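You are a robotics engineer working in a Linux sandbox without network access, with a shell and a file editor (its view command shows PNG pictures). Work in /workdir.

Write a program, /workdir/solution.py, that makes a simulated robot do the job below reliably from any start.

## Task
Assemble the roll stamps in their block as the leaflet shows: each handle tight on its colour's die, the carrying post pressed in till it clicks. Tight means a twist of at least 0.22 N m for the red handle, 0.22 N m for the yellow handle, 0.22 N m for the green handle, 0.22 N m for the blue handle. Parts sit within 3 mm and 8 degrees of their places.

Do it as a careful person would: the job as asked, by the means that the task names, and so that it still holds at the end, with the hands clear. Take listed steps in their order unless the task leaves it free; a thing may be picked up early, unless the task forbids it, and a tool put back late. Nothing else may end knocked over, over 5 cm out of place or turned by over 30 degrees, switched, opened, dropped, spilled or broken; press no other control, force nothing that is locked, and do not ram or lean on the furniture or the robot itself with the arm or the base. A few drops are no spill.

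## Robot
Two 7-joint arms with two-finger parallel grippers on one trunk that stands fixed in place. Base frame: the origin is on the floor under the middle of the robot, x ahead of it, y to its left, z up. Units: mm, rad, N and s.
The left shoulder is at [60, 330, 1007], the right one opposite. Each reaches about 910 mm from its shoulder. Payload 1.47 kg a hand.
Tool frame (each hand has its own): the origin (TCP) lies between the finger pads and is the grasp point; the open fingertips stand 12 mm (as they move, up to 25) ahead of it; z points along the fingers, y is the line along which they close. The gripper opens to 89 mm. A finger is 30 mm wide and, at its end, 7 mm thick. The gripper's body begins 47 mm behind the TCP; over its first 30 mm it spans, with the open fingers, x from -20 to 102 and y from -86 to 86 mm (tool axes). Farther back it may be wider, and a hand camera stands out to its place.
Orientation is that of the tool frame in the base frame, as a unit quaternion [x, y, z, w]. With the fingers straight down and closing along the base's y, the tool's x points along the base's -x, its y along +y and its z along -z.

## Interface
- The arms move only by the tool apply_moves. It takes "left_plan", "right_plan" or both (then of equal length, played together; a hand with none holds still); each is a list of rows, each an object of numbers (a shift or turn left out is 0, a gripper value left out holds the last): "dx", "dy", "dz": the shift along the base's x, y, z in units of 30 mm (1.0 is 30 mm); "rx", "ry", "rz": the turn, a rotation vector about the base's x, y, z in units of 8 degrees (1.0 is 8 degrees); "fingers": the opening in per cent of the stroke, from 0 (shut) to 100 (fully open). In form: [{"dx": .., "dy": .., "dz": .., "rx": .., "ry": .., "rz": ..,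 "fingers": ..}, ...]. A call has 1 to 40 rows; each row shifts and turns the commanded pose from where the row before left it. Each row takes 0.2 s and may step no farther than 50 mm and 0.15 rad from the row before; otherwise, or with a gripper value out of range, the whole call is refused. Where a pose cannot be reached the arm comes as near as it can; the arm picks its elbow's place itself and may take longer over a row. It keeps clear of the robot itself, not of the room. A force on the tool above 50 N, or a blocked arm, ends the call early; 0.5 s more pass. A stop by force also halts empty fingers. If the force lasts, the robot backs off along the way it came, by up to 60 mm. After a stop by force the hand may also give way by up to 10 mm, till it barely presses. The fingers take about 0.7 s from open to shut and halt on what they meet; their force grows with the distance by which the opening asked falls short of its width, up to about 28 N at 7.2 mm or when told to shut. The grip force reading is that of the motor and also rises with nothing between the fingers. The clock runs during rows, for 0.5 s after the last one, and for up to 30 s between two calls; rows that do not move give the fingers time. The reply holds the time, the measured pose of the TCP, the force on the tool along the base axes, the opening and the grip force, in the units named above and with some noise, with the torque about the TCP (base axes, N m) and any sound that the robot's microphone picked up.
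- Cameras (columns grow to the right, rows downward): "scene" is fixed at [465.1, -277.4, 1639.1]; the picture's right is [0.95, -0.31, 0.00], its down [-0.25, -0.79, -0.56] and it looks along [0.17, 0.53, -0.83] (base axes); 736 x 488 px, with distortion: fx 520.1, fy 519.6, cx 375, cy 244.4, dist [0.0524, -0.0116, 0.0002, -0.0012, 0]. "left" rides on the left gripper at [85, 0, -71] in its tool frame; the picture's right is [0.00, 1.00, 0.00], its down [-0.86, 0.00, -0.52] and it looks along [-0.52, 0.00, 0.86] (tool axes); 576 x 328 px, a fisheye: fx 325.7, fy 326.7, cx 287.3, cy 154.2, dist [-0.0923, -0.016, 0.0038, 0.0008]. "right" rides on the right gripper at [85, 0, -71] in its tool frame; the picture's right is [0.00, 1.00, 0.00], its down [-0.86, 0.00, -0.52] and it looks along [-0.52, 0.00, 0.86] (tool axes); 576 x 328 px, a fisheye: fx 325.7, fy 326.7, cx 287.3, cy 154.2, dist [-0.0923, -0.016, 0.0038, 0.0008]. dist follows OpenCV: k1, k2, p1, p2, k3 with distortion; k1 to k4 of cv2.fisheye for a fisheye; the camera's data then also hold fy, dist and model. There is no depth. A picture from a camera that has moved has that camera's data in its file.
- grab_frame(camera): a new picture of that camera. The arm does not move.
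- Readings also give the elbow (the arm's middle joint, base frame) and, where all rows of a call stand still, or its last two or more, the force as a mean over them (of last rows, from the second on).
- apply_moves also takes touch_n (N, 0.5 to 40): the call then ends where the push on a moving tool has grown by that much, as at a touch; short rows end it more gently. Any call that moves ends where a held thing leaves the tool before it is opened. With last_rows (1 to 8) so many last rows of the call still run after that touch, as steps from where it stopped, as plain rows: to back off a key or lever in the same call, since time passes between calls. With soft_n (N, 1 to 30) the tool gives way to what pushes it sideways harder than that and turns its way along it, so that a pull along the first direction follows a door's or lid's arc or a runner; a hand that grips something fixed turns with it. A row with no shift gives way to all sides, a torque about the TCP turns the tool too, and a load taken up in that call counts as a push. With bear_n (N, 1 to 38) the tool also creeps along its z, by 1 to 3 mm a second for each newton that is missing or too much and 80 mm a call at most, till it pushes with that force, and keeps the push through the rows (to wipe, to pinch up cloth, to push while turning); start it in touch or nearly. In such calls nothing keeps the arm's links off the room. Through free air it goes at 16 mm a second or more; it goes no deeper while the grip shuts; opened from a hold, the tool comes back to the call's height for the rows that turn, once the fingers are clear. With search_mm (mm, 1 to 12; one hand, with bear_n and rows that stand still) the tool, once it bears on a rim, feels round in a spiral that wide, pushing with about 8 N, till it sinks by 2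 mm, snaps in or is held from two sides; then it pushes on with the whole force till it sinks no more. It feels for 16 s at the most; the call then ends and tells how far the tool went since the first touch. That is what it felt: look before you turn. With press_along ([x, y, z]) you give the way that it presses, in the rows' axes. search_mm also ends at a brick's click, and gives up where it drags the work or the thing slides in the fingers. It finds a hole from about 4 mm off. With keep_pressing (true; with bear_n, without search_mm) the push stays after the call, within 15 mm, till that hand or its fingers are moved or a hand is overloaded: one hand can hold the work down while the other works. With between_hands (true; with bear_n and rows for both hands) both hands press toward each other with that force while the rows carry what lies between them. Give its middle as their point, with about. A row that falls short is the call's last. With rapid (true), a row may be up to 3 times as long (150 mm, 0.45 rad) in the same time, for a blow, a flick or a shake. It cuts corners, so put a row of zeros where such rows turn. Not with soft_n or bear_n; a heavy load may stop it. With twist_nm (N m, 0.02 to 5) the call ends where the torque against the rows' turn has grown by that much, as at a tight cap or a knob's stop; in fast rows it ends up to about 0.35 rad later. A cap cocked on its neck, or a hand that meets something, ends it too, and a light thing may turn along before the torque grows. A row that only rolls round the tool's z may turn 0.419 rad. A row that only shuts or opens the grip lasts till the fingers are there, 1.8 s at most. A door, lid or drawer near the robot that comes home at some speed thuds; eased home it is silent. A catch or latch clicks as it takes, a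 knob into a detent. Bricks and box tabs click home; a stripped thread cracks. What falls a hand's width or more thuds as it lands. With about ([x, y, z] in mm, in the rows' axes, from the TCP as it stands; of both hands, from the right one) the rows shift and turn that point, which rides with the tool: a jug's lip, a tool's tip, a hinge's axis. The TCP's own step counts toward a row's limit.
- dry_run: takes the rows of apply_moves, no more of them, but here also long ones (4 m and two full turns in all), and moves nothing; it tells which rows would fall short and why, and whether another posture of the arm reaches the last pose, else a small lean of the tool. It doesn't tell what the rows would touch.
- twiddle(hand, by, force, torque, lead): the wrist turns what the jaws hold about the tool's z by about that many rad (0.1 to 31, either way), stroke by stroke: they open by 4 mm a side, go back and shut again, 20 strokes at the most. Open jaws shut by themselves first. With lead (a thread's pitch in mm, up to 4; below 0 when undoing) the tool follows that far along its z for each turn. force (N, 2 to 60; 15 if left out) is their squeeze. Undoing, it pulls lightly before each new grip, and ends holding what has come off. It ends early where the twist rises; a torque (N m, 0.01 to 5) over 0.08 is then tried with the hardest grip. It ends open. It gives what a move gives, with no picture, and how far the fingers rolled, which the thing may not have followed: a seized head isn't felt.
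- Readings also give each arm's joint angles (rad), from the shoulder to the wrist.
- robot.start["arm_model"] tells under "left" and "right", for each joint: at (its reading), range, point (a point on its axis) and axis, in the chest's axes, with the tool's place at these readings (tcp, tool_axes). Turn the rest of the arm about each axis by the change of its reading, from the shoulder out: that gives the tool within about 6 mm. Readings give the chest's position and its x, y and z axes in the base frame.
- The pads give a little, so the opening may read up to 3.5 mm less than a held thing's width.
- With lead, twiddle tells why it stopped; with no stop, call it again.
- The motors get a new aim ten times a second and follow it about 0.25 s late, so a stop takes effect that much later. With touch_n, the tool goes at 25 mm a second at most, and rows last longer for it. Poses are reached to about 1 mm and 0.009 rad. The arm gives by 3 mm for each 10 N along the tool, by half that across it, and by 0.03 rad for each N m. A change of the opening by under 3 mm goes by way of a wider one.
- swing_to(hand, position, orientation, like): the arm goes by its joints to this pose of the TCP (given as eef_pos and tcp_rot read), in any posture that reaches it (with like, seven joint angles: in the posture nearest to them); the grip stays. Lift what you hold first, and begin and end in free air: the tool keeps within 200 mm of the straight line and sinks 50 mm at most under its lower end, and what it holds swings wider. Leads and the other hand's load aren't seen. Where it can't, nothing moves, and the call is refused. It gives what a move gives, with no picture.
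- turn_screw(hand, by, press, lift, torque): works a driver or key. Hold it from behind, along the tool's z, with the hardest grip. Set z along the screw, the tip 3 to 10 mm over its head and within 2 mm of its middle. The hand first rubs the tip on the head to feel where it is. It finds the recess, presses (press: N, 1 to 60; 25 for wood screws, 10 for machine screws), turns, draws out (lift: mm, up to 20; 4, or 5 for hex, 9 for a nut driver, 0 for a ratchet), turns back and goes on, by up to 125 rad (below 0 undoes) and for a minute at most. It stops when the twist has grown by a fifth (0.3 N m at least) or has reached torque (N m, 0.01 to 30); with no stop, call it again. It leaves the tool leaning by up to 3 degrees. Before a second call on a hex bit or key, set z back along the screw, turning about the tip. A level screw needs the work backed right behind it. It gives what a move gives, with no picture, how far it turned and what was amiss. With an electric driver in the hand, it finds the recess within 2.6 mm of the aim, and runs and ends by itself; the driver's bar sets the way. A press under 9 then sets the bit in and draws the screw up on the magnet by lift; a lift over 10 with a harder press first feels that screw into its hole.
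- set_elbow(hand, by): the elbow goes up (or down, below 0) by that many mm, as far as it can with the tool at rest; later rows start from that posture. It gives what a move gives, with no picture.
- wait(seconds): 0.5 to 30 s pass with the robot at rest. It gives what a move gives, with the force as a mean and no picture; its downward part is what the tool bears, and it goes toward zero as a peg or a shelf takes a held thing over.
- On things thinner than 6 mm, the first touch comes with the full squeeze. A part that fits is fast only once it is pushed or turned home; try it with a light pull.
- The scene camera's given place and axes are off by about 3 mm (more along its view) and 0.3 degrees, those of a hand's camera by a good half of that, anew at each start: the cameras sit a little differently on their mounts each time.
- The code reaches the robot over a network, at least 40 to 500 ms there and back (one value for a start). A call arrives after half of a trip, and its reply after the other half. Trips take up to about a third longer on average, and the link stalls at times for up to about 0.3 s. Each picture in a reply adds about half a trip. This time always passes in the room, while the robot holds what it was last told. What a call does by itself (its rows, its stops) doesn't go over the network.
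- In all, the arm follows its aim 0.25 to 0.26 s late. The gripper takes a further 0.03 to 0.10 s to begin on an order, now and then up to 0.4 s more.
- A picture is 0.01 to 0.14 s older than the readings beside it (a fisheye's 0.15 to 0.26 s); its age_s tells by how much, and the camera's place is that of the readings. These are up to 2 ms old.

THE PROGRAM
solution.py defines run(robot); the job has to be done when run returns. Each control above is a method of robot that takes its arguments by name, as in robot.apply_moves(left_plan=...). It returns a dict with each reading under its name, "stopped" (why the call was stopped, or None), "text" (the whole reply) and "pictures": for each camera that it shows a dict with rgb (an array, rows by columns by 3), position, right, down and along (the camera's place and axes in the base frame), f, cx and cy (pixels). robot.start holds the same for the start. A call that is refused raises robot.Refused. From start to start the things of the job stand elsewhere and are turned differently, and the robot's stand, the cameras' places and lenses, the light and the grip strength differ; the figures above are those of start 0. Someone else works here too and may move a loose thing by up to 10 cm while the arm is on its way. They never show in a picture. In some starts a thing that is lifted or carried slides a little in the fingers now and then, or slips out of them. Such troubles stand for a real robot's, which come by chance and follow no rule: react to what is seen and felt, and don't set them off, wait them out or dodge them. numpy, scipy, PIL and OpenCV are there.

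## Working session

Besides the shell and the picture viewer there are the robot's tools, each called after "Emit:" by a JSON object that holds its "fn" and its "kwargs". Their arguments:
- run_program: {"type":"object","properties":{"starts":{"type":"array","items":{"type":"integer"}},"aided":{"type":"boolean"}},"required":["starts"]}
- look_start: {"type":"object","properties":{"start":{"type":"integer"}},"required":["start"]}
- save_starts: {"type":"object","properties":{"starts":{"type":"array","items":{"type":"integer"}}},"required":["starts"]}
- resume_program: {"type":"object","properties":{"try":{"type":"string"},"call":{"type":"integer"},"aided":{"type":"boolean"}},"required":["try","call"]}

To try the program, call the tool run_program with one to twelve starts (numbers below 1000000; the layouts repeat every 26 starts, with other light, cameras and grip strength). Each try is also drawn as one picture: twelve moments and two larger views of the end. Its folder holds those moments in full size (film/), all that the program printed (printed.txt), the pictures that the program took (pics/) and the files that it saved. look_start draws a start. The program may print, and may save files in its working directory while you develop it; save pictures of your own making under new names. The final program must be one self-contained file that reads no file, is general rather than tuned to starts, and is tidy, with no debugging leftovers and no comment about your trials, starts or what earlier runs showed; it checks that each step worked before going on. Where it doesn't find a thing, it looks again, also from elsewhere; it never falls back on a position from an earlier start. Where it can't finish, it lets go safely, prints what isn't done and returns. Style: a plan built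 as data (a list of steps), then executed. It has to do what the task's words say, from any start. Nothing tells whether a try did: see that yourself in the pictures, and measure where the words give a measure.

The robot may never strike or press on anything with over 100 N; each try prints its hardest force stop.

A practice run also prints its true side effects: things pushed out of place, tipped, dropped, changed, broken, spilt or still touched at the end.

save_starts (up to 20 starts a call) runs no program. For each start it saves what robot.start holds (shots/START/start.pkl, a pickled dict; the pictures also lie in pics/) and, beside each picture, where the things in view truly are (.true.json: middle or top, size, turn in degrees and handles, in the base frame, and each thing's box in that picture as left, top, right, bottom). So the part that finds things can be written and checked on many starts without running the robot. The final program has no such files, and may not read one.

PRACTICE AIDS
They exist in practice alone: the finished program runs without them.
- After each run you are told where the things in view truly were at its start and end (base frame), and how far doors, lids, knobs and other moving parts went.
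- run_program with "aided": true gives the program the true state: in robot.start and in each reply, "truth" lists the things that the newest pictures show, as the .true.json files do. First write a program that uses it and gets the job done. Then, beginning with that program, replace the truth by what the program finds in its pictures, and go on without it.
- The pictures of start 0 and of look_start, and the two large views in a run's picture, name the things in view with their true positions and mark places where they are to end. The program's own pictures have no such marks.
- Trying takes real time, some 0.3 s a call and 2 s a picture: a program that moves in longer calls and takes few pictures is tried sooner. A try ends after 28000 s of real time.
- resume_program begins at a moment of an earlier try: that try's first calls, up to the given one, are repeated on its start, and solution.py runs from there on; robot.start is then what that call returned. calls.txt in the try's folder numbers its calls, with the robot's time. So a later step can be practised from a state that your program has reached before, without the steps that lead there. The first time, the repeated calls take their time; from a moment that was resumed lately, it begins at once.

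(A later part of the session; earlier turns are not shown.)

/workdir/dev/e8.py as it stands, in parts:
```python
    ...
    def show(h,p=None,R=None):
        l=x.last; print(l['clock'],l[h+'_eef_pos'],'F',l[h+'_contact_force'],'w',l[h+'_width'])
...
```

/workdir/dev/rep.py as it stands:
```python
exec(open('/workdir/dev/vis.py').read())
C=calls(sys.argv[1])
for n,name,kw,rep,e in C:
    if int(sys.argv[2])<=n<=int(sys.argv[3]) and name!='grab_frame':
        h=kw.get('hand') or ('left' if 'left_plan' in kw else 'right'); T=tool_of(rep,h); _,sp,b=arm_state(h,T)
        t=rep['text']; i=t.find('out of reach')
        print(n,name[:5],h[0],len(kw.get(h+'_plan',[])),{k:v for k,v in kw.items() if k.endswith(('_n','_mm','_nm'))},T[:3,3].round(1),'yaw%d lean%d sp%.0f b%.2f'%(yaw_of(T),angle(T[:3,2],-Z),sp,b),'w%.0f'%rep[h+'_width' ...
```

Emit:
{"fn": "run_program", "kwargs": {"starts": [13,17,4,5,6,9,11,12,14,15], "aided": true}}

```text
start 13: the program ran to its end; ended at 969 s after 411 calls; force stops 0; side effects: none; picture: runs/018_start13/film.png
truly, at the start (base frame, mm): marble stamp block middle [722.0, 197.0, 756.0], turned -87.0 degrees; red kaiser die middle [721.0, 431.0, 761.0], turned -95.0 degrees; ferrule middle [622.0, 313.0, 745.0], turned 34.0 degrees; yellow cross die middle [575.0, 516.0, 761.0], turned -72.0 degrees; ferrule middle [615.0, 252.0, 745.0], turned -35.0 degrees; green star die middle [718.0, 539.0, 761.0], turned -29.0 degrees; ferrule middle [552.0, 145.0, 745.0], turned 30.0 degrees; blue flower die middle [624.0, 434.0, 761.0], turned -12.0 degrees; ferrule middle [561.0, 88.0, 745.0], turned -17.0 degrees; red handle middle [785.0, -177.0, 770.0], turned 5.0 degrees; yellow handle middle [575.0, -32.0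, 770.0], turned 11.0 degrees; green handle middle [716.0, -77.0, 770.0], turned 0.0 degrees; blue handle middle [667.0, -188.0, 770.0], turned 28.0 degrees; carrying post middle [875.0, -61.0, 808.0], turned -110.0 degrees
truly, at the end (base frame, mm): marble stamp block middle [722.0, 197.0, 756.0], turned -87.0 degrees; red kaiser die middle [718.0, 324.0, 781.0], turned -89.0 degrees; ferrule middle [725.0, 144.0, 789.0], turned 21.0 degrees; yellow cross die middle [719.0, 250.0, 781.0], turned -88.0 degrees; ferrule middle [716.0, 324.0, 789.0], turned -16.0 degrees; green star die middle [725.0, 144.0, 781.0], turned -89.0 degrees; ferrule middle [719.0, 249.0, 789.0], turned 32.0 degrees; blue flower die middle [729.0, 70.0, 781.0], turned -45.0 degrees; ferrule middle [729.0, 71.0, 789.0], turned -16.0 degrees; red handle middle [715.0, 324.0, 824.0], turned 105.0 degrees; yellow handle middle [719.0, 250.0, 824.0], turned 90.0 degrees; green handle middle [725.0, 144.0, 824.0], turned 70.0 degrees; blue handle middle [729.0, 70.0, 824.0], turned 107.0 degrees; carrying post middle [722.0, 197.0, 822.0], turned -87.0 degrees; green mailer left front ear middle [566.0, -486.0, 741.0], turned to -0.0 degrees (shut 90.0, open 0.0); green mailer left wall top middle [650.0, -442.0, 741.0], turned to 0.0 degrees (shut 90.0, open 0.0)
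truly, parts that move: green mailer left front ear turns from 90 (shut) to 0 (open) degrees: -0 at the start, -0 to -0 on the way, -0 at the end; green mailer left wall top turns from 90 (shut) to 0 (open) degrees: 0 at the start, 0 to 0 on the way, 0 at the end
solution.py:767: RuntimeWarning: overflow encountered in multiply
  self.gaps = self.CELL * cv2.distanceTransform((self.tight == TABLE).astype(np.uint8), cv2.DIST_L2, 5)
All four stamps are assembled and the post has clicked.

start 17: the program ran to its end; ended at 1073 s after 447 calls; force stops 0; side effects: none; picture: runs/018_start17/film.png
truly, at the start (base frame, mm): marble stamp block middle [745.0, 149.0, 756.0], turned -92.0 degrees; red kaiser die middle [824.0, 453.0, 761.0], turned -90.0 degrees; ferrule middle [665.0, 206.0, 745.0], turned 18.0 degrees; yellow cross die middle [677.0, 559.0, 761.0], turned -59.0 degrees; ferrule middle [634.0, 281.0, 745.0], turned -37.0 degrees; green star die middle [922.0, 491.0, 761.0], turned -78.0 degrees; ferrule middle [564.0, 137.0, 745.0], turned -31.0 degrees; blue flower die middle [676.0, 371.0, 761.0], turned -19.0 degrees; ferrule middle [535.0, 193.0, 745.0], turned 20.0 degrees; red handle middle [713.0, -166.0, 770.0], turned -36.0 degrees; yellow handle middle [580.0, -86.0, 770.0], turned 1.0 degrees; green handle middle [654.0, -23.0, 770.0], turned 16.0 degrees; blue handle middle [639.0, -163.0, 770.0], turned 6.0 degrees; carrying post middle [794.0, -95.0, 808.0], turned -86.0 degrees; starter tin middle [629.0, -300.0, 749.0], turned -84.0 degrees; small stand middle [794.0, -95.0, 753.0], turned -86.0 degrees
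truly, at the end (base frame, mm): marble stamp block middle [745.0, 149.0, 756.0], turned -92.0 degrees; red kaiser die middle [752.0, 276.0, 781.0], turned -93.0 degrees; ferrule middle [749.0, 275.0, 789.0], turned 31.0 degrees; yellow cross die middle [746.0, 202.0, 781.0], turned -93.0 degrees; ferrule middle [747.0, 202.0, 789.0], turned -56.0 degrees; green star die middle [743.0, 96.0, 781.0], turned -153.0 degrees; ferrule middle [744.0, 96.0, 789.0], turned -32.0 degrees; blue flower die middle [741.0, 22.0, 781.0], turned -95.0 degrees; ferrule middle [741.0, 23.0, 789.0], turned 10.0 degrees; red handle middle [749.0, 276.0, 824.0], turned 77.0 degrees; yellow handle middle [746.0, 202.0, 824.0], turned 92.0 degrees; green handle middle [743.0, 96.0, 824.0], turned 86.0 degrees; blue handle middle [741.0, 22.0, 824.0], turned 67.0 degrees; carrying post middle [745.0, 149.0, 822.0], turned -91.0 degrees; green mailer left front ear middle [566.0, -486.0, 741.0], turned to -0.0 degrees (shut 90.0, open 0.0); green mailer left wall top middle [650.0, -442.0, 741.0], turned to 0.0 degrees (shut 90.0, open 0.0)
truly, parts that move: green mailer left front ear turns from 90 (shut) to 0 (open) degrees: -0 at the start, -0 to -0 on the way, -0 at the end; green mailer left wall top turns from 90 (shut) to 0 (open) degrees: 0 at the start, 0 to 0 on the way, 0 at the end; green mailer left inner wall turns from 90 (shut) to 0 (open) degrees: 0 at the start, 0 to 0 on the way, 0 at the end
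solution.py:767: RuntimeWarning: overflow encountered in multiply
  self.gaps = self.CELL * cv2.distanceTransform((self.tight == TABLE).astype(np.uint8), cv2.DIST_L2, 5)
All four stamps are assembled and the post has clicked.

start 4: the program ran to its end; ended at 2876 s after 947 calls; force stops 0; side effects: none; picture: runs/018_start4/film.png
truly, at the start (base frame, mm): marble stamp block middle [729.0, 200.0, 756.0], turned -102.0 degrees; red kaiser die middle [683.0, 447.0, 761.0], turned -85.0 degrees; ferrule middle [551.0, 200.0, 745.0], turned 21.0 degrees; yellow cross die middle [691.0, 548.0, 761.0], turned -47.0 degrees; ferrule middle [603.0, 232.0, 745.0], turned 27.0 degrees; green star die middle [858.0, 447.0, 761.0], turned -52.0 degrees; ferrule middle [599.0, 144.0, 745.0], turned 1.0 degrees; blue flower die middle [593.0, 338.0, 761.0], turned -1.0 degrees; ferrule middle [595.0, 35.0, 745.0], turned -15.0 degrees; red handle middle [714.0, -129.0, 770.0], turned 39.0 degrees; yellow handle middle [664.0, -9.0, 770.0], turned 1.0 degrees; green handle middle [822.0, -21.0, 770.0], turned -14.0 degrees; blue handle middle [597.0, -26.0, 770.0], turned -24.0 degrees; carrying post middle [819.0, -132.0, 808.0], turned -92.0 degrees; green sheer curtain middle [410.0, 778.0, 1247.0], its own corners [[298.0, 811.0, 282.0], [704.0, 852.0, 99.0], [660.0, 811.0, 2385.0], [11.0, 789.0, 2385.0]], 3% lying open
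truly, at the end (base frame, mm): marble stamp block middle [729.0, 200.0, 756.0], turned -102.0 degrees; red kaiser die middle [758.0, 323.0, 781.0], turned -104.0 degrees; ferrule middle [718.0, 147.0, 789.0], turned 21.0 degrees; yellow cross die middle [740.0, 252.0, 781.0], turned -103.0 degrees; ferrule middle [755.0, 324.0, 789.0], turned 45.0 degrees; green star die middle [718.0, 148.0, 781.0], turned -164.0 degrees; ferrule middle [741.0, 252.0, 789.0], turned 0.0 degrees; blue flower die middle [702.0, 75.0, 781.0], turned -60.0 degrees; ferrule middle [703.0, 75.0, 789.0], turned -1.0 degrees; red handle middle [755.0, 324.0, 824.0], turned 126.0 degrees; yellow handle middle [740.0, 252.0, 824.0], turned 81.0 degrees; green handle middle [718.0, 148.0, 824.0], turned 114.0 degrees; blue handle middle [702.0, 75.0, 824.0], turned 39.0 degrees; carrying post middle [168.0, -5.0, 108.0], turned -114.0 degrees; green mailer left front ear middle [566.0, -486.0, 741.0], turned to -0.0 degrees (shut 90.0, open 0.0); green mailer left wall top middle [650.0, -442.0, 741.0], turned to 0.0 degrees (shut 90.0, open 0.0)
truly, parts that move: green mailer left front ear turns from 90 (shut) to 0 (open) degrees: -0 at the start, -0 to -0 on the way, -0 at the end; green mailer left wall top turns from 90 (shut) to 0 (open) degrees: 0 at the start, 0 to 0 on the way, 0 at the end; green mailer left inner wall turns from 90 (shut) to 0 (open) degrees: 0 at the start, 0 to 0 on the way, 0 at the end
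solution.py:767: RuntimeWarning: overflow encountered in multiply
  self.gaps = self.CELL * cv2.distanceTransform((self.tight == TABLE).astype(np.uint8), cv2.DIST_L2, 5)
Stopped, as the post was not found. Not fitted: post.

start 5: the program ran to its end; ended at 982 s after 407 calls; force stops 0; side effects: none; picture: runs/018_start5/film.png
truly, at the start (base frame, mm): marble stamp block middle [724.0, 195.0, 756.0], turned -85.0 degrees; red kaiser die middle [676.0, 424.0, 761.0], turned -67.0 degrees; ferrule middle [541.0, 265.0, 745.0], turned -13.0 degrees; yellow cross die middle [693.0, 513.0, 761.0], turned -44.0 degrees; ferrule middle [626.0, 323.0, 745.0], turned -19.0 degrees; green star die middle [826.0, 523.0, 761.0], turned -62.0 degrees; ferrule middle [618.0, 136.0, 745.0], turned -19.0 degrees; blue flower die middle [554.0, 350.0, 761.0], turned -29.0 degrees; ferrule middle [539.0, 180.0, 745.0], turned 12.0 degrees; red handle middle [750.0, -196.0, 770.0], turned -27.0 degrees; yellow handle middle [553.0, 6.0, 770.0], turned -36.0 degrees; green handle middle [704.0, -24.0, 770.0], turned 3.0 degrees; blue handle middle [633.0, -148.0, 770.0], turned 20.0 degrees; carrying post middle [860.0, -96.0, 808.0], turned -60.0 degrees; starter tin middle [629.0, -300.0, 749.0], turned -84.0 degrees; sea salt box middle [729.0, -300.0, 749.0], turned -94.0 degrees
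truly, at the end (base frame, mm): marble stamp block middle [724.0, 195.0, 756.0], turned -85.0 degrees; red kaiser die middle [716.0, 322.0, 781.0], turned -86.0 degrees; ferrule middle [729.0, 142.0, 789.0], turned -10.0 degrees; yellow cross die middle [720.0, 248.0, 781.0], turned -86.0 degrees; ferrule middle [735.0, 68.0, 789.0], turned -45.0 degrees; green star die middle [729.0, 143.0, 781.0], turned -86.0 degrees; ferrule middle [719.0, 248.0, 789.0], turned -16.0 degrees; blue flower die middle [735.0, 69.0, 781.0], turned -88.0 degrees; ferrule middle [713.0, 321.0, 789.0], turned 31.0 degrees; red handle middle [713.0, 322.0, 824.0], turned 89.0 degrees; yellow handle middle [720.0, 248.0, 824.0], turned 43.0 degrees; green handle middle [729.0, 143.0, 824.0], turned 75.0 degrees; blue handle middle [735.0, 69.0, 824.0], turned 99.0 degrees; carrying post middle [724.0, 195.0, 822.0], turned -85.0 degrees; green mailer left front ear middle [566.0, -486.0, 741.0], turned to -0.0 degrees (shut 90.0, open 0.0); green mailer left wall top middle [650.0, -442.0, 741.0], turned to 0.0 degrees (shut 90.0, open 0.0)
truly, parts that move: green mailer left front ear turns from 90 (shut) to 0 (open) degrees: -0 at the start, -0 to -0 on the way, -0 at the end; green mailer left wall top turns from 90 (shut) to 0 (open) degrees: 0 at the start, 0 to 0 on the way, 0 at the end; green mailer left inner wall turns from 90 (shut) to 0 (open) degrees: 0 at the start, 0 to 0 on the way, 0 at the end
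solution.py:767: RuntimeWarning: overflow encountered in multiply
  self.gaps = self.CELL * cv2.distanceTransform((self.tight == TABLE).astype(np.uint8), cv2.DIST_L2, 5)
All four stamps are assembled and the post has clicked.

start 6: the program ran to its end; ended at 1001 s after 445 calls; force stops 0; side effects: none; picture: runs/018_start6/film.png
truly, at the start (base frame, mm): marble stamp block middle [745.0, 176.0, 756.0], turned -84.0 degrees; red kaiser die middle [713.0, 443.0, 761.0], turned -84.0 degrees; ferrule middle [603.0, 265.0, 745.0], turned 13.0 degrees; yellow cross die middle [705.0, 531.0, 761.0], turned -63.0 degrees; ferrule middle [653.0, 187.0, 745.0], turned 8.0 degrees; green star die middle [859.0, 414.0, 761.0], turned -80.0 degrees; ferrule middle [656.0, 21.0, 745.0], turned 3.0 degrees; blue flower die middle [572.0, 366.0, 761.0], turned -62.0 degrees; ferrule middle [578.0, 60.0, 745.0], turned 2.0 degrees; red handle middle [764.0, -162.0, 770.0], turned 31.0 degrees; yellow handle middle [591.0, -49.0, 770.0], turned -36.0 degrees; green handle middle [699.0, -73.0, 770.0], turned -5.0 degrees; blue handle middle [627.0, -123.0, 770.0], turned -28.0 degrees; carrying post middle [779.0, -81.0, 808.0], turned -107.0 degrees; starter tin middle [629.0, -300.0, 749.0], turned -84.0 degrees; small stand middle [779.0, -81.0, 753.0], turned -107.0 degrees
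truly, at the end (base frame, mm): marble stamp block middle [745.0, 176.0, 756.0], turned -84.0 degrees; red kaiser die middle [735.0, 303.0, 781.0], turned -86.0 degrees; ferrule middle [740.0, 229.0, 789.0], turned 3.0 degrees; yellow cross die middle [740.0, 229.0, 781.0], turned -85.0 degrees; ferrule middle [733.0, 302.0, 789.0], turned 12.0 degrees; green star die middle [751.0, 124.0, 781.0], turned -26.0 degrees; ferrule middle [752.0, 124.0, 789.0], turned 7.0 degrees; blue flower die middle [759.0, 50.0, 781.0], turned -87.0 degrees; ferrule middle [760.0, 50.0, 789.0], turned 5.0 degrees; red handle middle [732.0, 303.0, 824.0], turned 116.0 degrees; yellow handle middle [740.0, 229.0, 824.0], turned 44.0 degrees; green handle middle [751.0, 124.0, 824.0], turned 65.0 degrees; blue handle middle [759.0, 50.0, 824.0], turned 30.0 degrees; carrying post middle [745.0, 176.0, 822.0], turned -84.0 degrees; green mailer left front ear middle [566.0, -486.0, 741.0], turned to -0.0 degrees (shut 90.0, open 0.0); green mailer left wall top middle [650.0, -442.0, 741.0], turned to 0.0 degrees (shut 90.0, open 0.0)
truly, parts that move: green mailer left front ear turns from 90 (shut) to 0 (open) degrees: -0 at the start, -0 to -0 on the way, -0 at the end; green mailer left wall top turns from 90 (shut) to 0 (open) degrees: 0 at the start, 0 to 0 on the way, 0 at the end
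solution.py:767: RuntimeWarning: overflow encountered in multiply
  self.gaps = self.CELL * cv2.distanceTransform((self.tight == TABLE).astype(np.uint8), cv2.DIST_L2, 5)
All four stamps are assembled and the post has clicked.

start 9: the program ran to its end; ended at 926 s after 403 calls; force stops 0; side effects: none; picture: runs/018_start9/film.png
truly, at the start (base frame, mm): marble stamp block middle [724.0, 171.0, 756.0], turned -103.0 degrees; red kaiser die middle [793.0, 443.0, 761.0], turned -91.0 degrees; ferrule middle [593.0, 263.0, 745.0], turned 5.0 degrees; yellow cross die middle [651.0, 503.0, 761.0], turned -83.0 degrees; ferrule middle [608.0, 203.0, 745.0], turned -2.0 degrees; green star die middle [875.0, 483.0, 761.0], turned -55.0 degrees; ferrule middle [551.0, 184.0, 745.0], turned -20.0 degrees; blue flower die middle [615.0, 417.0, 761.0], turned -51.0 degrees; ferrule middle [601.0, 44.0, 745.0], turned 2.0 degrees; red handle middle [705.0, -175.0, 770.0], turned -11.0 degrees; yellow handle middle [603.0, -65.0, 770.0], turned -9.0 degrees; green handle middle [705.0, -106.0, 770.0], turned 7.0 degrees; blue handle middle [592.0, -126.0, 770.0], turned -21.0 degrees; carrying post middle [791.0, -142.0, 808.0], turned -62.0 degrees; green sheer curtain middle [410.0, 778.0, 1247.0], its own corners [[297.0, 809.0, 282.0], [704.0, 852.0, 99.0], [660.0, 811.0, 2385.0], [11.0, 789.0, 2385.0]], 3% lying open; green mailer front wall middle [565.0, -600.0, 741.0], turned to 0.0 degrees (shut 90.0, open 0.0)
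truly, at the end (base frame, mm): marble stamp block middle [724.0, 171.0, 756.0], turned -103.0 degrees; red kaiser die middle [755.0, 294.0, 781.0], turned -103.0 degrees; ferrule middle [752.0, 294.0, 789.0], turned 16.0 degrees; yellow cross die middle [736.0, 223.0, 781.0], turned -104.0 degrees; ferrule middle [737.0, 223.0, 789.0], turned -1.0 degrees; green star die middle [713.0, 119.0, 781.0], turned -45.0 degrees; ferrule middle [697.0, 48.0, 789.0], turned -37.0 degrees; blue flower die middle [697.0, 47.0, 781.0], turned -106.0 degrees; ferrule middle [713.0, 119.0, 789.0], turned 16.0 degrees; red handle middle [752.0, 295.0, 824.0], turned 85.0 degrees; yellow handle middle [736.0, 223.0, 824.0], turned 84.0 degrees; green handle middle [713.0, 119.0, 824.0], turned 74.0 degrees; blue handle middle [697.0, 47.0, 824.0], turned 52.0 degrees; carrying post middle [724.0, 171.0, 822.0], turned -102.0 degrees; green mailer left front ear middle [566.0, -486.0, 741.0], turned to -0.0 degrees (shut 90.0, open 0.0); green mailer left wall top middle [650.0, -442.0, 741.0], turned to 0.0 degrees (shut 90.0, open 0.0)
truly, parts that move: green mailer front wall turns from 90 (shut) to 0 (open) degrees: 0 at the start, 0 to 0 on the way, 0 at the end; green mailer left front ear turns from 90 (shut) to 0 (open) degrees: -0 at the start, -0 to -0 on the way, -0 at the end; green mailer left wall top turns from 90 (shut) to 0 (open) degrees: 0 at the start, 0 to 0 on the way, 0 at the end
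solution.py:767: RuntimeWarning: overflow encountered in multiply
  self.gaps = self.CELL * cv2.distanceTransform((self.tight == TABLE).astype(np.uint8), cv2.DIST_L2, 5)
All four stamps are assembled and the post has clicked.

start 11: the program ran to its end; ended at 945 s after 406 calls; force stops 0; side effects: none; picture: runs/018_start11/film.png
truly, at the start (base frame, mm): marble stamp block middle [737.0, 148.0, 756.0], turned -99.0 degrees; red kaiser die middle [772.0, 390.0, 761.0], turned -101.0 degrees; ferrule middle [556.0, 216.0, 745.0], turned -30.0 degrees; yellow cross die middle [587.0, 533.0, 761.0], turned -51.0 degrees; ferrule middle [629.0, 265.0, 745.0], turned 12.0 degrees; green star die middle [755.0, 535.0, 761.0], turned -56.0 degrees; ferrule middle [577.0, 128.0, 745.0], turned 15.0 degrees; blue flower die middle [639.0, 382.0, 761.0], turned -57.0 degrees; ferrule middle [633.0, 117.0, 745.0], turned -17.0 degrees; red handle middle [692.0, -123.0, 770.0], turned -10.0 degrees; yellow handle middle [558.0, 37.0, 770.0], turned 0.0 degrees; green handle middle [597.0, -32.0, 770.0], turned 4.0 degrees; blue handle middle [715.0, -213.0, 770.0], turned -25.0 degrees; carrying post middle [828.0, -125.0, 808.0], turned -102.0 degrees; starter tin middle [629.0, -300.0, 749.0], turned -84.0 degrees
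truly, at the end (base frame, mm): marble stamp block middle [737.0, 148.0, 756.0], turned -99.0 degrees; red kaiser die middle [758.0, 273.0, 781.0], turned -100.0 degrees; ferrule middle [729.0, 96.0, 789.0], turned -42.0 degrees; yellow cross die middle [745.0, 200.0, 781.0], turned -100.0 degrees; ferrule middle [745.0, 200.0, 789.0], turned 3.0 degrees; green star die middle [729.0, 95.0, 781.0], turned -101.0 degrees; ferrule middle [756.0, 274.0, 789.0], turned 19.0 degrees; blue flower die middle [718.0, 22.0, 781.0], turned -102.0 degrees; ferrule middle [719.0, 23.0, 789.0], turned -27.0 degrees; red handle middle [756.0, 273.0, 824.0], turned 70.0 degrees; yellow handle middle [745.0, 200.0, 824.0], turned 77.0 degrees; green handle middle [729.0, 95.0, 824.0], turned 71.0 degrees; blue handle middle [718.0, 22.0, 824.0], turned 52.0 degrees; carrying post middle [737.0, 148.0, 822.0], turned -98.0 degrees; green mailer left front ear middle [566.0, -486.0, 741.0], turned to -0.0 degrees (shut 90.0, open 0.0); green mailer left wall top middle [650.0, -442.0, 741.0], turned to 0.0 degrees (shut 90.0, open 0.0)
truly, parts that move: green mailer left front ear turns from 90 (shut) to 0 (open) degrees: -0 at the start, -0 to -0 on the way, -0 at the end; green mailer left wall top turns from 90 (shut) to 0 (open) degrees: 0 at the start, 0 to 0 on the way, 0 at the end
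solution.py:767: RuntimeWarning: overflow encountered in multiply
  self.gaps = self.CELL * cv2.distanceTransform((self.tight == TABLE).astype(np.uint8), cv2.DIST_L2, 5)
All four stamps are assembled and the post has clicked.

start 12: the program ran to its end; ended at 947 s after 426 calls; force stops 0; side effects: none; picture: runs/018_start12/film.png
truly, at the start (base frame, mm): marble stamp block middle [727.0, 190.0, 756.0], turned -104.0 degrees; red kaiser die middle [699.0, 420.0, 761.0], turned -105.0 degrees; ferrule middle [550.0, 230.0, 745.0], turned 30.0 degrees; yellow cross die middle [676.0, 517.0, 761.0], turned -92.0 degrees; ferrule middle [598.0, 235.0, 745.0], turned -10.0 degrees; green star die middle [835.0, 548.0, 761.0], turned -31.0 degrees; ferrule middle [609.0, 136.0, 745.0], turned -25.0 degrees; blue flower die middle [584.0, 409.0, 761.0], turned -8.0 degrees; ferrule middle [604.0, 32.0, 745.0], turned 34.0 degrees; red handle middle [781.0, -96.0, 770.0], turned -27.0 degrees; yellow handle middle [575.0, -43.0, 770.0], turned -20.0 degrees; green handle middle [659.0, -53.0, 770.0], turned 11.0 degrees; blue handle middle [602.0, -184.0, 770.0], turned 2.0 degrees; carrying post middle [857.0, -103.0, 808.0], turned -75.0 degrees
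truly, at the end (base frame, mm): marble stamp block middle [727.0, 190.0, 756.0], turned -104.0 degrees; red kaiser die middle [761.0, 313.0, 781.0], turned -106.0 degrees; ferrule middle [697.0, 67.0, 789.0], turned 13.0 degrees; yellow cross die middle [740.0, 242.0, 781.0], turned -105.0 degrees; ferrule middle [759.0, 314.0, 789.0], turned 4.0 degrees; green star die middle [714.0, 139.0, 781.0], turned -166.0 degrees; ferrule middle [740.0, 241.0, 789.0], turned -10.0 degrees; blue flower die middle [696.0, 67.0, 781.0], turned -63.0 degrees; ferrule middle [714.0, 139.0, 789.0], turned 48.0 degrees; red handle middle [758.0, 314.0, 824.0], turned 86.0 degrees; yellow handle middle [740.0, 242.0, 824.0], turned 60.0 degrees; green handle middle [714.0, 139.0, 824.0], turned 80.0 degrees; blue handle middle [696.0, 67.0, 824.0], turned 79.0 degrees; carrying post middle [727.0, 190.0, 822.0], turned -104.0 degrees; green mailer left front ear middle [566.0, -486.0, 741.0], turned to -0.0 degrees (shut 90.0, open 0.0); green mailer left wall top middle [650.0, -442.0, 741.0], turned to 0.0 degrees (shut 90.0, open 0.0)
truly, parts that move: green mailer left front ear turns from 90 (shut) to 0 (open) degrees: -0 at the start, -0 to -0 on the way, -0 at the end; green mailer left wall top turns from 90 (shut) to 0 (open) degrees: 0 at the start, 0 to 0 on the way, 0 at the end
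solution.py:767: RuntimeWarning: overflow encountered in multiply
  self.gaps = self.CELL * cv2.distanceTransform((self.tight == TABLE).astype(np.uint8), cv2.DIST_L2, 5)
All four stamps are assembled and the post has clicked.

start 14: the program ran to its end; ended at 1000 s after 405 calls; force stops 0; side effects: none; picture: runs/018_start14/film.png
truly, at the start (base frame, mm): marble stamp block middle [726.0, 148.0, 756.0], turned -91.0 degrees; red kaiser die middle [718.0, 454.0, 761.0], turned -63.0 degrees; ferrule middle [644.0, 368.0, 745.0], turned 1.0 degrees; yellow cross die middle [633.0, 547.0, 761.0], turned -97.0 degrees; ferrule middle [647.0, 224.0, 745.0], turned 16.0 degrees; green star die middle [843.0, 410.0, 761.0], turned -62.0 degrees; ferrule middle [568.0, 257.0, 745.0], turned -4.0 degrees; blue flower die middle [616.0, 474.0, 761.0], turned -3.0 degrees; ferrule middle [637.0, 82.0, 745.0], turned -8.0 degrees; red handle middle [778.0, -185.0, 770.0], turned -14.0 degrees; yellow handle middle [549.0, -56.0, 770.0], turned -11.0 degrees; green handle middle [627.0, 4.0, 770.0], turned -21.0 degrees; blue handle middle [646.0, -87.0, 770.0], turned 37.0 degrees; carrying post middle [777.0, -93.0, 808.0], turned -71.0 degrees; starter tin middle [629.0, -300.0, 749.0], turned -84.0 degrees; small stand middle [777.0, -93.0, 753.0], turned -71.0 degrees
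truly, at the end (base frame, mm): marble stamp block middle [726.0, 148.0, 756.0], turned -91.0 degrees; red kaiser die middle [730.0, 275.0, 781.0], turned -92.0 degrees; ferrule middle [726.0, 201.0, 789.0], turned -17.0 degrees; yellow cross die middle [726.0, 201.0, 781.0], turned -92.0 degrees; ferrule middle [728.0, 275.0, 789.0], turned 29.0 degrees; green star die middle [725.0, 95.0, 781.0], turned -93.0 degrees; ferrule middle [725.0, 95.0, 789.0], turned -21.0 degrees; blue flower die middle [724.0, 21.0, 781.0], turned -49.0 degrees; ferrule middle [724.0, 22.0, 789.0], turned -10.0 degrees; red handle middle [727.0, 275.0, 824.0], turned 84.0 degrees; yellow handle middle [726.0, 201.0, 824.0], turned 82.0 degrees; green handle middle [725.0, 95.0, 824.0], turned 44.0 degrees; blue handle middle [724.0, 21.0, 824.0], turned 93.0 degrees; carrying post middle [726.0, 148.0, 822.0], turned -91.0 degrees; green mailer left front ear middle [566.0, -486.0, 741.0], turned to -0.0 degrees (shut 90.0, open 0.0); green mailer left wall top middle [650.0, -442.0, 741.0], turned to 0.0 degrees (shut 90.0, open 0.0)
truly, parts that move: green mailer left front ear turns from 90 (shut) to 0 (open) degrees: -0 at the start, -0 to -0 on the way, -0 at the end; green mailer left wall top turns from 90 (shut) to 0 (open) degrees: 0 at the start, 0 to 0 on the way, 0 at the end
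solution.py:767: RuntimeWarning: overflow encountered in multiply
  self.gaps = self.CELL * cv2.distanceTransform((self.tight == TABLE).astype(np.uint8), cv2.DIST_L2, 5)
All four stamps are assembled and the post has clicked.

start 15: the program ran to its end; ended at 947 s after 407 calls; force stops 0; side effects: none; picture: runs/018_start15/film.png
truly, at the start (base frame, mm): marble stamp block middle [707.0, 201.0, 756.0], turned -83.0 degrees; red kaiser die middle [685.0, 455.0, 761.0], turned -93.0 degrees; ferrule middle [544.0, 204.0, 745.0], turned 13.0 degrees; yellow cross die middle [696.0, 535.0, 761.0], turned -86.0 degrees; ferrule middle [596.0, 220.0, 745.0], turned -2.0 degrees; green star die middle [808.0, 500.0, 761.0], turned -42.0 degrees; ferrule middle [601.0, 161.0, 745.0], turned -7.0 degrees; blue flower die middle [577.0, 447.0, 761.0], turned -47.0 degrees; ferrule middle [544.0, 135.0, 745.0], turned -30.0 degrees; red handle middle [700.0, -150.0, 770.0], turned -2.0 degrees; yellow handle middle [595.0, -46.0, 770.0], turned -15.0 degrees; green handle middle [719.0, -56.0, 770.0], turned -38.0 degrees; blue handle middle [602.0, -186.0, 770.0], turned 16.0 degrees; carrying post middle [859.0, -125.0, 808.0], turned -56.0 degrees; starter tin middle [629.0, -300.0, 749.0], turned -84.0 degrees; sea salt box middle [729.0, -300.0, 749.0], turned -94.0 degrees
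truly, at the end (base frame, mm): marble stamp block middle [707.0, 201.0, 756.0], turned -83.0 degrees; red kaiser die middle [694.0, 328.0, 781.0], turned -85.0 degrees; ferrule middle [724.0, 75.0, 789.0], turned 3.0 degrees; yellow cross die middle [701.0, 254.0, 781.0], turned -84.0 degrees; ferrule middle [692.0, 327.0, 789.0], turned 3.0 degrees; green star die middle [714.0, 149.0, 781.0], turned -85.0 degrees; ferrule middle [700.0, 253.0, 789.0], turned 4.0 degrees; blue flower die middle [723.0, 75.0, 781.0], turned -86.0 degrees; ferrule middle [713.0, 149.0, 789.0], turned -39.0 degrees; red handle middle [691.0, 327.0, 824.0], turned 100.0 degrees; yellow handle middle [701.0, 254.0, 824.0], turned 66.0 degrees; green handle middle [714.0, 149.0, 824.0], turned 32.0 degrees; blue handle middle [723.0, 75.0, 824.0], turned 96.0 degrees; carrying post middle [707.0, 201.0, 822.0], turned -83.0 degrees; green mailer left front ear middle [566.0, -486.0, 741.0], turned to -0.0 degrees (shut 90.0, open 0.0); green mailer left wall top middle [650.0, -442.0, 741.0], turned to 0.0 degrees (shut 90.0, open 0.0)
truly, parts that move: green mailer left front ear turns from 90 (shut) to 0 (open) degrees: -0 at the start, -0 to -0 on the way, -0 at the end; green mailer left wall top turns from 90 (shut) to 0 (open) degrees: 0 at the start, 0 to 0 on the way, 0 at the end
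solution.py:767: RuntimeWarning: overflow encountered in multiply
  self.gaps = self.CELL * cv2.distanceTransform((self.tight == TABLE).astype(np.uint8), cv2.DIST_L2, 5)
All four stamps are assembled and the post has clicked.
```

```bash
cd /workdir; for d in runs/018_start*; do echo "== $d"; grep -E "TROUBLE|locate|drag|CRASH|reply" $d/log.txt | grep -v "snap None" | cut -c1-170 | head -14; done
```

```text
== runs/018_start11
58 117s p22    reply None stopped in row 5 (left hand): it sank and bears again, or is held from two sides; the commanded pose is now the measured one 
401 935s p86    reply snap stopped in row 14 (left hand): the force on the tool changed by as much as was asked; the commanded pose now lies on the row's line, as far alo
== runs/018_start12
31 68s p13 TROUBLE the red die is not where it was seen
55 106s p22 locate red die [649.36 338.09 753.25] left 3 0.77 <647.5 338.3 740.0|0.0 0.0 39.1>
421 938s p99    reply snap stopped in row 14 (left hand): the force on the tool changed by as much as was asked; the commanded pose now lies on the row's line, as far alo
== runs/018_start13
104 196s p37    reply None stopped in row 5 (left hand): it sank and bears again, or is held from two sides; the commanded pose is now the measured one 
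137 247s p48    reply None stopped in row 5 (left hand): it sank and bears again, or is held from two sides; the commanded pose is now the measured one 
155 275s p54    reply None stopped in row 5 (left hand): it sank and bears again, or is held from two sides; the commanded pose is now the measured one 
406 959s p88    reply snap stopped in row 14 (left hand): the force on the tool changed by as much as was asked; the commanded pose now lies on the row's line, as far alo
== runs/018_start14
400 990s p85    reply snap stopped in row 14 (left hand): the force on the tool changed by as much as was asked; the commanded pose now lies on the row's line, as far alo
== runs/018_start15
137 244s p48    reply None stopped in row 5 (left hand): it sank and bears again, or is held from two sides; the commanded pose is now the measured one 
359 857s p81 TROUBLE the post sits badly in the fingers
373 888s p84 locate post [610.00 -190.00 857.02] left 3 0.78 <607.3 -191.5 736.0|-0.1 -0.3 154.4>
402 938s p91    reply snap stopped in row 14 (left hand): the force on the tool changed by as much as was asked; the commanded pose now lies on the row's line, as far alo
== runs/018_start17
117 231s p41    reply None stopped in row 5 (left hand): it sank and bears again, or is held from two sides; the commanded pose is now the measured one 
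150 285s p52    reply None stopped in row 5 (left hand): it sank and bears again, or is held from two sides; the commanded pose is now the measured one 
168 326s p58    reply None stopped in row 5 (left hand): it sank and bears again, or is held from two sides; the commanded pose is now the measured one 
442 1063s p92    reply snap stopped in row 14 (left hand): the force on the tool changed by as much as was asked; the commanded pose now lies on the row's line, as far al
== runs/018_start4
130 279s p46    reply None stopped in row 8 (left hand): the held thing left the tool; the commanded pose is now the measured one 
130 279s p46 TROUBLE the part slipped out of the fingers
154 328s p55 locate yellow ferrule [592.90 128.45 745.00] left 3 0.84 <593.4 128.4 740.0|0.0 0.0 -1.3>
162 348s p58    reply None stopped in row 7 (left hand): the held thing left the tool; the commanded pose is now the measured one 
162 348s p58 TROUBLE the part slipped out of the fingers
186 397s p67 locate yellow ferrule [590.80 115.13 745.00] left 3 0.86 <591.7 115.0 740.0|0.0 0.0 -1.9>
447 1198s p112    reply thud None 
453 1213s p113 TROUBLE the post is not where it was seen
477 1269s p122 locate post [629.62 -284.73 749.45] left 3 0.00 <729.2 200.3 760.0|0.0 0.0 -12.0>
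483 1302s p125 locate post [768.02 294.13 844.37] left 3 0.00 <729.2 199.7 760.0|0.0 0.0 -12.0>
489 1314s p128 locate post [580.00 10.00 857.00] left 3 0.07 <729.0 200.0 760.0|0.0 0.0 -13.0>
511 1377s p137 locate post [631.43 -286.53 748.73] left 3 0.00 <729.2 200.3 760.0|0.0 0.0 -12.0>
517 1412s p140 locate post [758.61 355.98 803.98] left 3 0.28 <571.2 594.6 746.0|0.0 0.0 1.8>
523 1453s p143 locate post [580.00 10.00 857.00] left 3 0.07 <729.3 199.3 760.0|0.0 0.0 -15.9>
== runs/018_start5
402 972s p86    reply snap stopped in row 14 (left hand): the force on the tool changed by as much as was asked; the commanded pose now lies on the row's line, as far alo
== runs/018_start6
149 263s p51    reply None stopped in row 5 (left hand): it sank and bears again, or is held from two sides; the commanded pose is now the measured one 
440 991s p90    reply snap stopped in row 14 (left hand): the force on the tool changed by as much as was asked; the commanded pose now lies on the row's line, as far alo
== runs/018_start9
398 917s p90    reply snap stopped in row 14 (left hand): the force on the tool changed by as much as was asked; the commanded pose now lies on the row's line, as far alo
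```

```bash
cd /workdir && grep -n -A22 "STEP place_part post" runs/018_start4/log.txt | head -40 | cut -c1-200
```

```text
249:430 1160s p107 STEP place_part post
250-430 1160s p107 plan post right [0 54 30] rest <815.4 -133.1 871.6|173.3 -3.1 46.4> <580.0 10.0 740.0|0.0 -0.0 0.0>
251-434 1174s p108 sight post 0.66 <0.3 1.6 0.0|-0.0 -0.0 -0.4>
252-436 1177s p109 sight post 0.65 <-0.2 -0.2 0.0|0.0 0.0 0.3>
253-439 1183s p110 sight post 0.74 <0.1 0.4 0.0|-0.0 -0.0 -0.2>
254-439 1183s p110 picked post 53.70 <-58.6 0.2 112.3|173.9 -0.0 46.1> <-0.3 0.1 -0.9|0.0 -0.0 0.0>
255-442 1190s p111 hold post 0.30 0.81 7.44 <-4.8 0.0 -5.4|0.0 2.4 0.0>
256-444 1192s p112 hold post 0.82 0.81 0.13 <0.1 0.0 0.1|-0.0 -0.0 -0.0>
257-447 1198s p112    reply thud None 
258-448 1200s p112 plan post left [0 54 10] seat <578.3 10.0 866.8|179.3 -0.0 15.7> <729.7 200.0 760.0|0.0 0.0 -12.3>
259-452 1211s p113 sight post 0.00 <-5.1 8.1 0.0|-0.0 -0.0 -0.1>
260-453 1213s p113 TROUBLE the post is not where it was seen
261:453 1213s p113 STEP place_part post
262-471 1249s p119 block 0.71 <729.2 200.3 740.0|-0.0 -0.0 -102.0>
263-477 1269s p122 locate post [629.62 -284.73 749.45] left 3 0.00 <729.2 200.3 760.0|0.0 0.0 -12.0>
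264-483 1302s p125 locate post [768.02 294.13 844.37] left 3 0.00 <729.2 199.7 760.0|0.0 0.0 -12.0>
265-489 1314s p128 locate post [580.00 10.00 857.00] left 3 0.07 <729.0 200.0 760.0|0.0 0.0 -13.0>
266-503 1341s p134 block 0.72 <729.2 200.3 740.0|-0.0 -0.0 -102.0>
267-511 1377s p137 locate post [631.43 -286.53 748.73] left 3 0.00 <729.2 200.3 760.0|0.0 0.0 -12.0>
268-517 1412s p140 locate post [758.61 355.98 803.98] left 3 0.28 <571.2 594.6 746.0|0.0 0.0 1.8>
269-523 1453s p143 locate post [580.00 10.00 857.00] left 3 0.07 <729.3 199.3 760.0|0.0 0.0 -15.9>
270-523 1453s p143 TROUBLE the post was not found
271:523 1453s p143 STEP place_part post
272-541 1491s p149 block 0.73 <728.9 199.7 740.0|-0.0 -0.0 -102.1>
273-547 1511s p152 locate post [630.09 -281.60 752.89] left 3 0.00 <728.9 199.7 760.0|0.0 0.0 -12.1>
274-553 1548s p155 locate post [765.51 294.26 844.51] left 3 0.00 <729.1 198.9 760.0|0.0 0.0 -14.2>
275-559 1559s p158 locate post [580.00 10.00 857.00] left 3 0.06 <728.5 198.9 760.0|0.0 0.0 -14.5>
276-573 1588s p164 block 0.72 <728.8 199.7 740.0|-0.0 -0.0 -102.1>
277-581 1625s p167 locate post [631.07 -284.49 750.76] left 3 0.00 <728.8 199.7 760.0|0.0 0.0 -12.1>
278-587 1660s p170 locate post [765.31 292.99 848.77] left 3 0.00 <729.3 199.4 760.0|0.0 0.0 -12.7>
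279-593 1672s p173 locate post [580.00 10.00 857.00] left 3 0.07 <728.1 199.4 760.0|0.0 0.0 -13.3>
280-593 1672s p173 TROUBLE the post was not found
281:593 1672s p173 STEP place_part post
282-611 1711s p179 block 0.71 <728.9 199.4 740.0|-0.0 -0.0 -102.0>
283-617 1731s p182 locate post [631.02 -283.27 751.39] left 3 0.00 <728.9 199.4 760.0|0.0 0.0 -12.0>
284-623 1767s p185 locate post [766.09 293.80 846.06] left 3 0.00 <729.4 199.8 760.0|0.0 0.0 -14.1>
285-629 1778s p188 locate post [580.00 10.00 857.00] left 3 0.07 <729.1 199.4 760.0|0.0 0.0 -14.0>
286-643 1806s p194 block 0.70 <728.9 199.4 740.0|-0.0 -0.0 -102.0>
287-651 1845s p197 locate post [632.55 -284.99 750.73] left 3 0.00 <728.9 199.4 760.0|0.0 0.0 -12.0>
288-657 1877s p200 locate post [952.70 126.83 796.58] left 3 0.00 <728.4 199.4 760.0|0.0 0.0 -17.0>
```

```bash
cd /workdir && python3 dev/rep.py runs/018_start4 437 448 | cut -c1-200; python3 dev/show.py runs/018_start4 110 111 112 -t | cut -c1-200; echo; grep -n -A12 "STEP place_part post" runs/018_start15/log.txt | head -12 | cut -c1-200;  python3 dev/rep.py runs/018_start15 355 366 | cut -c1-200; cp pics/show.png pics/a.png; python3 dev/show.py runs/018_start15 80 81 -t | cut -c1-200; python3 -c "
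import cv2,numpy as np
cv2.imwrite('/workdir/pics/show.png',np.vstack([cv2.imread('/workdir/pics/a.png'),cv2.imread('/workdir/pics/show.png')]))"
```

```text
437 apply r 13 {'touch_n': 6} [ 816.1 -131.6  872.3] yaw-2 lean29 sp48 b0.54 w70 [ 0.27  0.89  0.02  1.18 -0.31  0.6   0.54] [0.3, 0.3, -0.7] 
438 apply r 1 {} [ 816.  -131.5  872.6] yaw-2 lean29 sp48 b0.54 w54 [ 0.27  0.89  0.02  1.18 -0.31  0.6   0.54] [-0.1, 0.7, 0.1] 
440 apply r 14 {} [573.6  10.8 895.5] yaw0 lean29 sp186 b0.39 w54 [ 0.71  0.34 -0.08  1.96 -0.61  0.5   1.14] [-0.2, 0.6, -0.4] 
441 apply r 3 {} [573.9  10.4 879.4] yaw0 lean29 sp188 b0.35 w54 [ 0.72  0.37 -0.09  1.97 -0.63  0.46  1.16] [0.3, 0.3, -0.4] 
443 apply r 2 {} [573.9  11.2 884.8] yaw0 lean31 sp192 b0.31 w54 [ 0.75  0.36 -0.13  1.98 -0.7   0.44  1.24] [-0.1, 0.6, -0.2] 
445 apply r 11 {'touch_n': 2.5} [574.5   9.8 873.2] yaw0 lean31 sp194 b0.29 w54 [ 0.75  0.38 -0.14  1.99 -0.73  0.41  1.26] [0.6, -1.0, -0.2] 
446 apply r 1 {} [574.5   9.8 873.2] yaw0 lean31 sp194 b0.29 w60 [ 0.75  0.38 -0.14  1.99 -0.73  0.41  1.26] [-0.2, 0.1, 0.2] 
447 apply r 1 {} [574.5   9.8 873.2] yaw0 lean31 sp194 b0.29 w70 [ 0.75  0.38 -0.14  1.99 -0.73  0.41  1.26] [-0.4, 0.4, 0.2] 
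448 apply r 4 {} [573.8   9.5 918. ] yaw0 lean31 sp190 b0.38 w70 [ 0.73  0.3  -0.1   1.97 -0.65  0.5   1.17] [0.9, -0.3, -0.3] 
p110 None None
p111 post [578.3  10.4 814.8]
p112 post [579.2  11.4 814.9]

221:350 837s p78 STEP place_part post
222-350 837s p78 plan post right [0 54 40] rest <854.1 -131.5 874.4|-152.0 -47.0 -55.3> <610.0 10.0 740.0|0.0 0.0 0.0>
223-354 850s p79 sight post 0.81 <-0.6 3.3 0.0|-0.0 -0.0 0.0>
224-356 852s p80 sight post 0.82 <0.2 -0.3 0.0|0.0 0.0 -0.2>
225-359 857s p81 sight post 0.80 <0.1 3.7 0.0|-0.0 -0.0 0.2>
226-359 857s p81 picked post 54.10 <-75.3 -2.8 105.9|169.1 0.4 61.5> <-0.2 -0.7 -3.5|-0.0 -0.0 -0.2>
227-359 857s p81 TROUBLE the post sits badly in the fingers
228:359 857s p81 STEP place_part post
229-373 888s p84 locate post [610.00 -190.00 857.02] left 3 0.78 <607.3 -191.5 736.0|-0.1 -0.3 154.4>
230-373 888s p84 plan post left [0 54 20] seat <604.0 -190.5 862.3|169.0 -38.4 29.9> <706.3 201.5 760.0|-0.0 -0.0 7.5>
231-375 895s p85 sight post 0.83 <-1.3 -0.4 0.0|0.0 -0.0 -0.0>
232-377 897s p86 sight post 0.83 <-0.2 -0.4 0.0|-0.0 0.0 0.2>
355 apply r 4 {} [ 851.7 -129.2  900. ] yaw34 lean39 sp37 b0.43 w70 [ 0.05  0.96  0.27  1.1   0.16  0.47 -0.59] [-0.7, 0.3, 0.2] 
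357 apply r 13 {'touch_n': 6} [ 851.1 -128.8  875. ] yaw34 lean39 sp38 b0.39 w70 [ 0.05  1.    0.28  1.11  0.16  0.42 -0.61] [0.1, -0.4, -0.5] 
358 apply r 1 {} [ 851.2 -128.9  875.5] yaw34 lean39 sp38 b0.39 w54 [ 0.05  1.    0.28  1.11  0.16  0.42 -0.61] [-0.9, 0.5, 0.4] 
360 swing r 0 {} [ 851.2 -128.9  875.5] yaw34 lean40 sp38 b0.38 w54 [ 0.05  1.    0.28  1.11  0.16  0.42 -0.61] [-0.2, 0.5, 1.0] 
361 apply r 4 {} [ 851.1 -128.8  915.5] yaw34 lean40 sp36 b0.45 w54 [ 0.05  0.94  0.27  1.09  0.15  0.5  -0.58] [-0.2, -0.3, 0.0] 
362 apply r 12 {} [ 598.6 -188.7  918.9] yaw-25 lean39 sp246 b0.24 w54 [ 1.68  0.52 -1.36  2.28 -0.07  0.27  0.97] [0.3, -0.6, -0.7] 
363 apply r 31 {'touch_n': 2.5} [ 599.9 -188.3  869.4] yaw-25 lean39 sp247 b0.14 w54 [ 1.53  0.6  -1.19  2.3  -0.03  0.15  1.  ] [-0.8, 0.2, -0.1] 
364 apply r 1 {} [ 599.9 -188.3  869.4] yaw-25 lean39 sp247 b0.14 w70 [ 1.53  0.6  -1.19  2.3  -0.03  0.15  1.  ] [0.7, -0.2, -0.4] 
365 apply r 4 {} [ 599.6 -187.9  913.7] yaw-25 lean39 sp246 b0.23 w70 [ 1.66  0.53 -1.34  2.28 -0.06  0.26  0.97] [0.0, -0.9, 0.4] 
366 apply r 11 {} [ 498.5 -429.3 1060.4] yaw0 lean0 sp171 b0.98 w70 [ 2.22  0.14 -2.49  1.89  0.08  1.35 -0.29] [-0.3, -0.4, 0.2] 
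p80 None None
p81 None None
```

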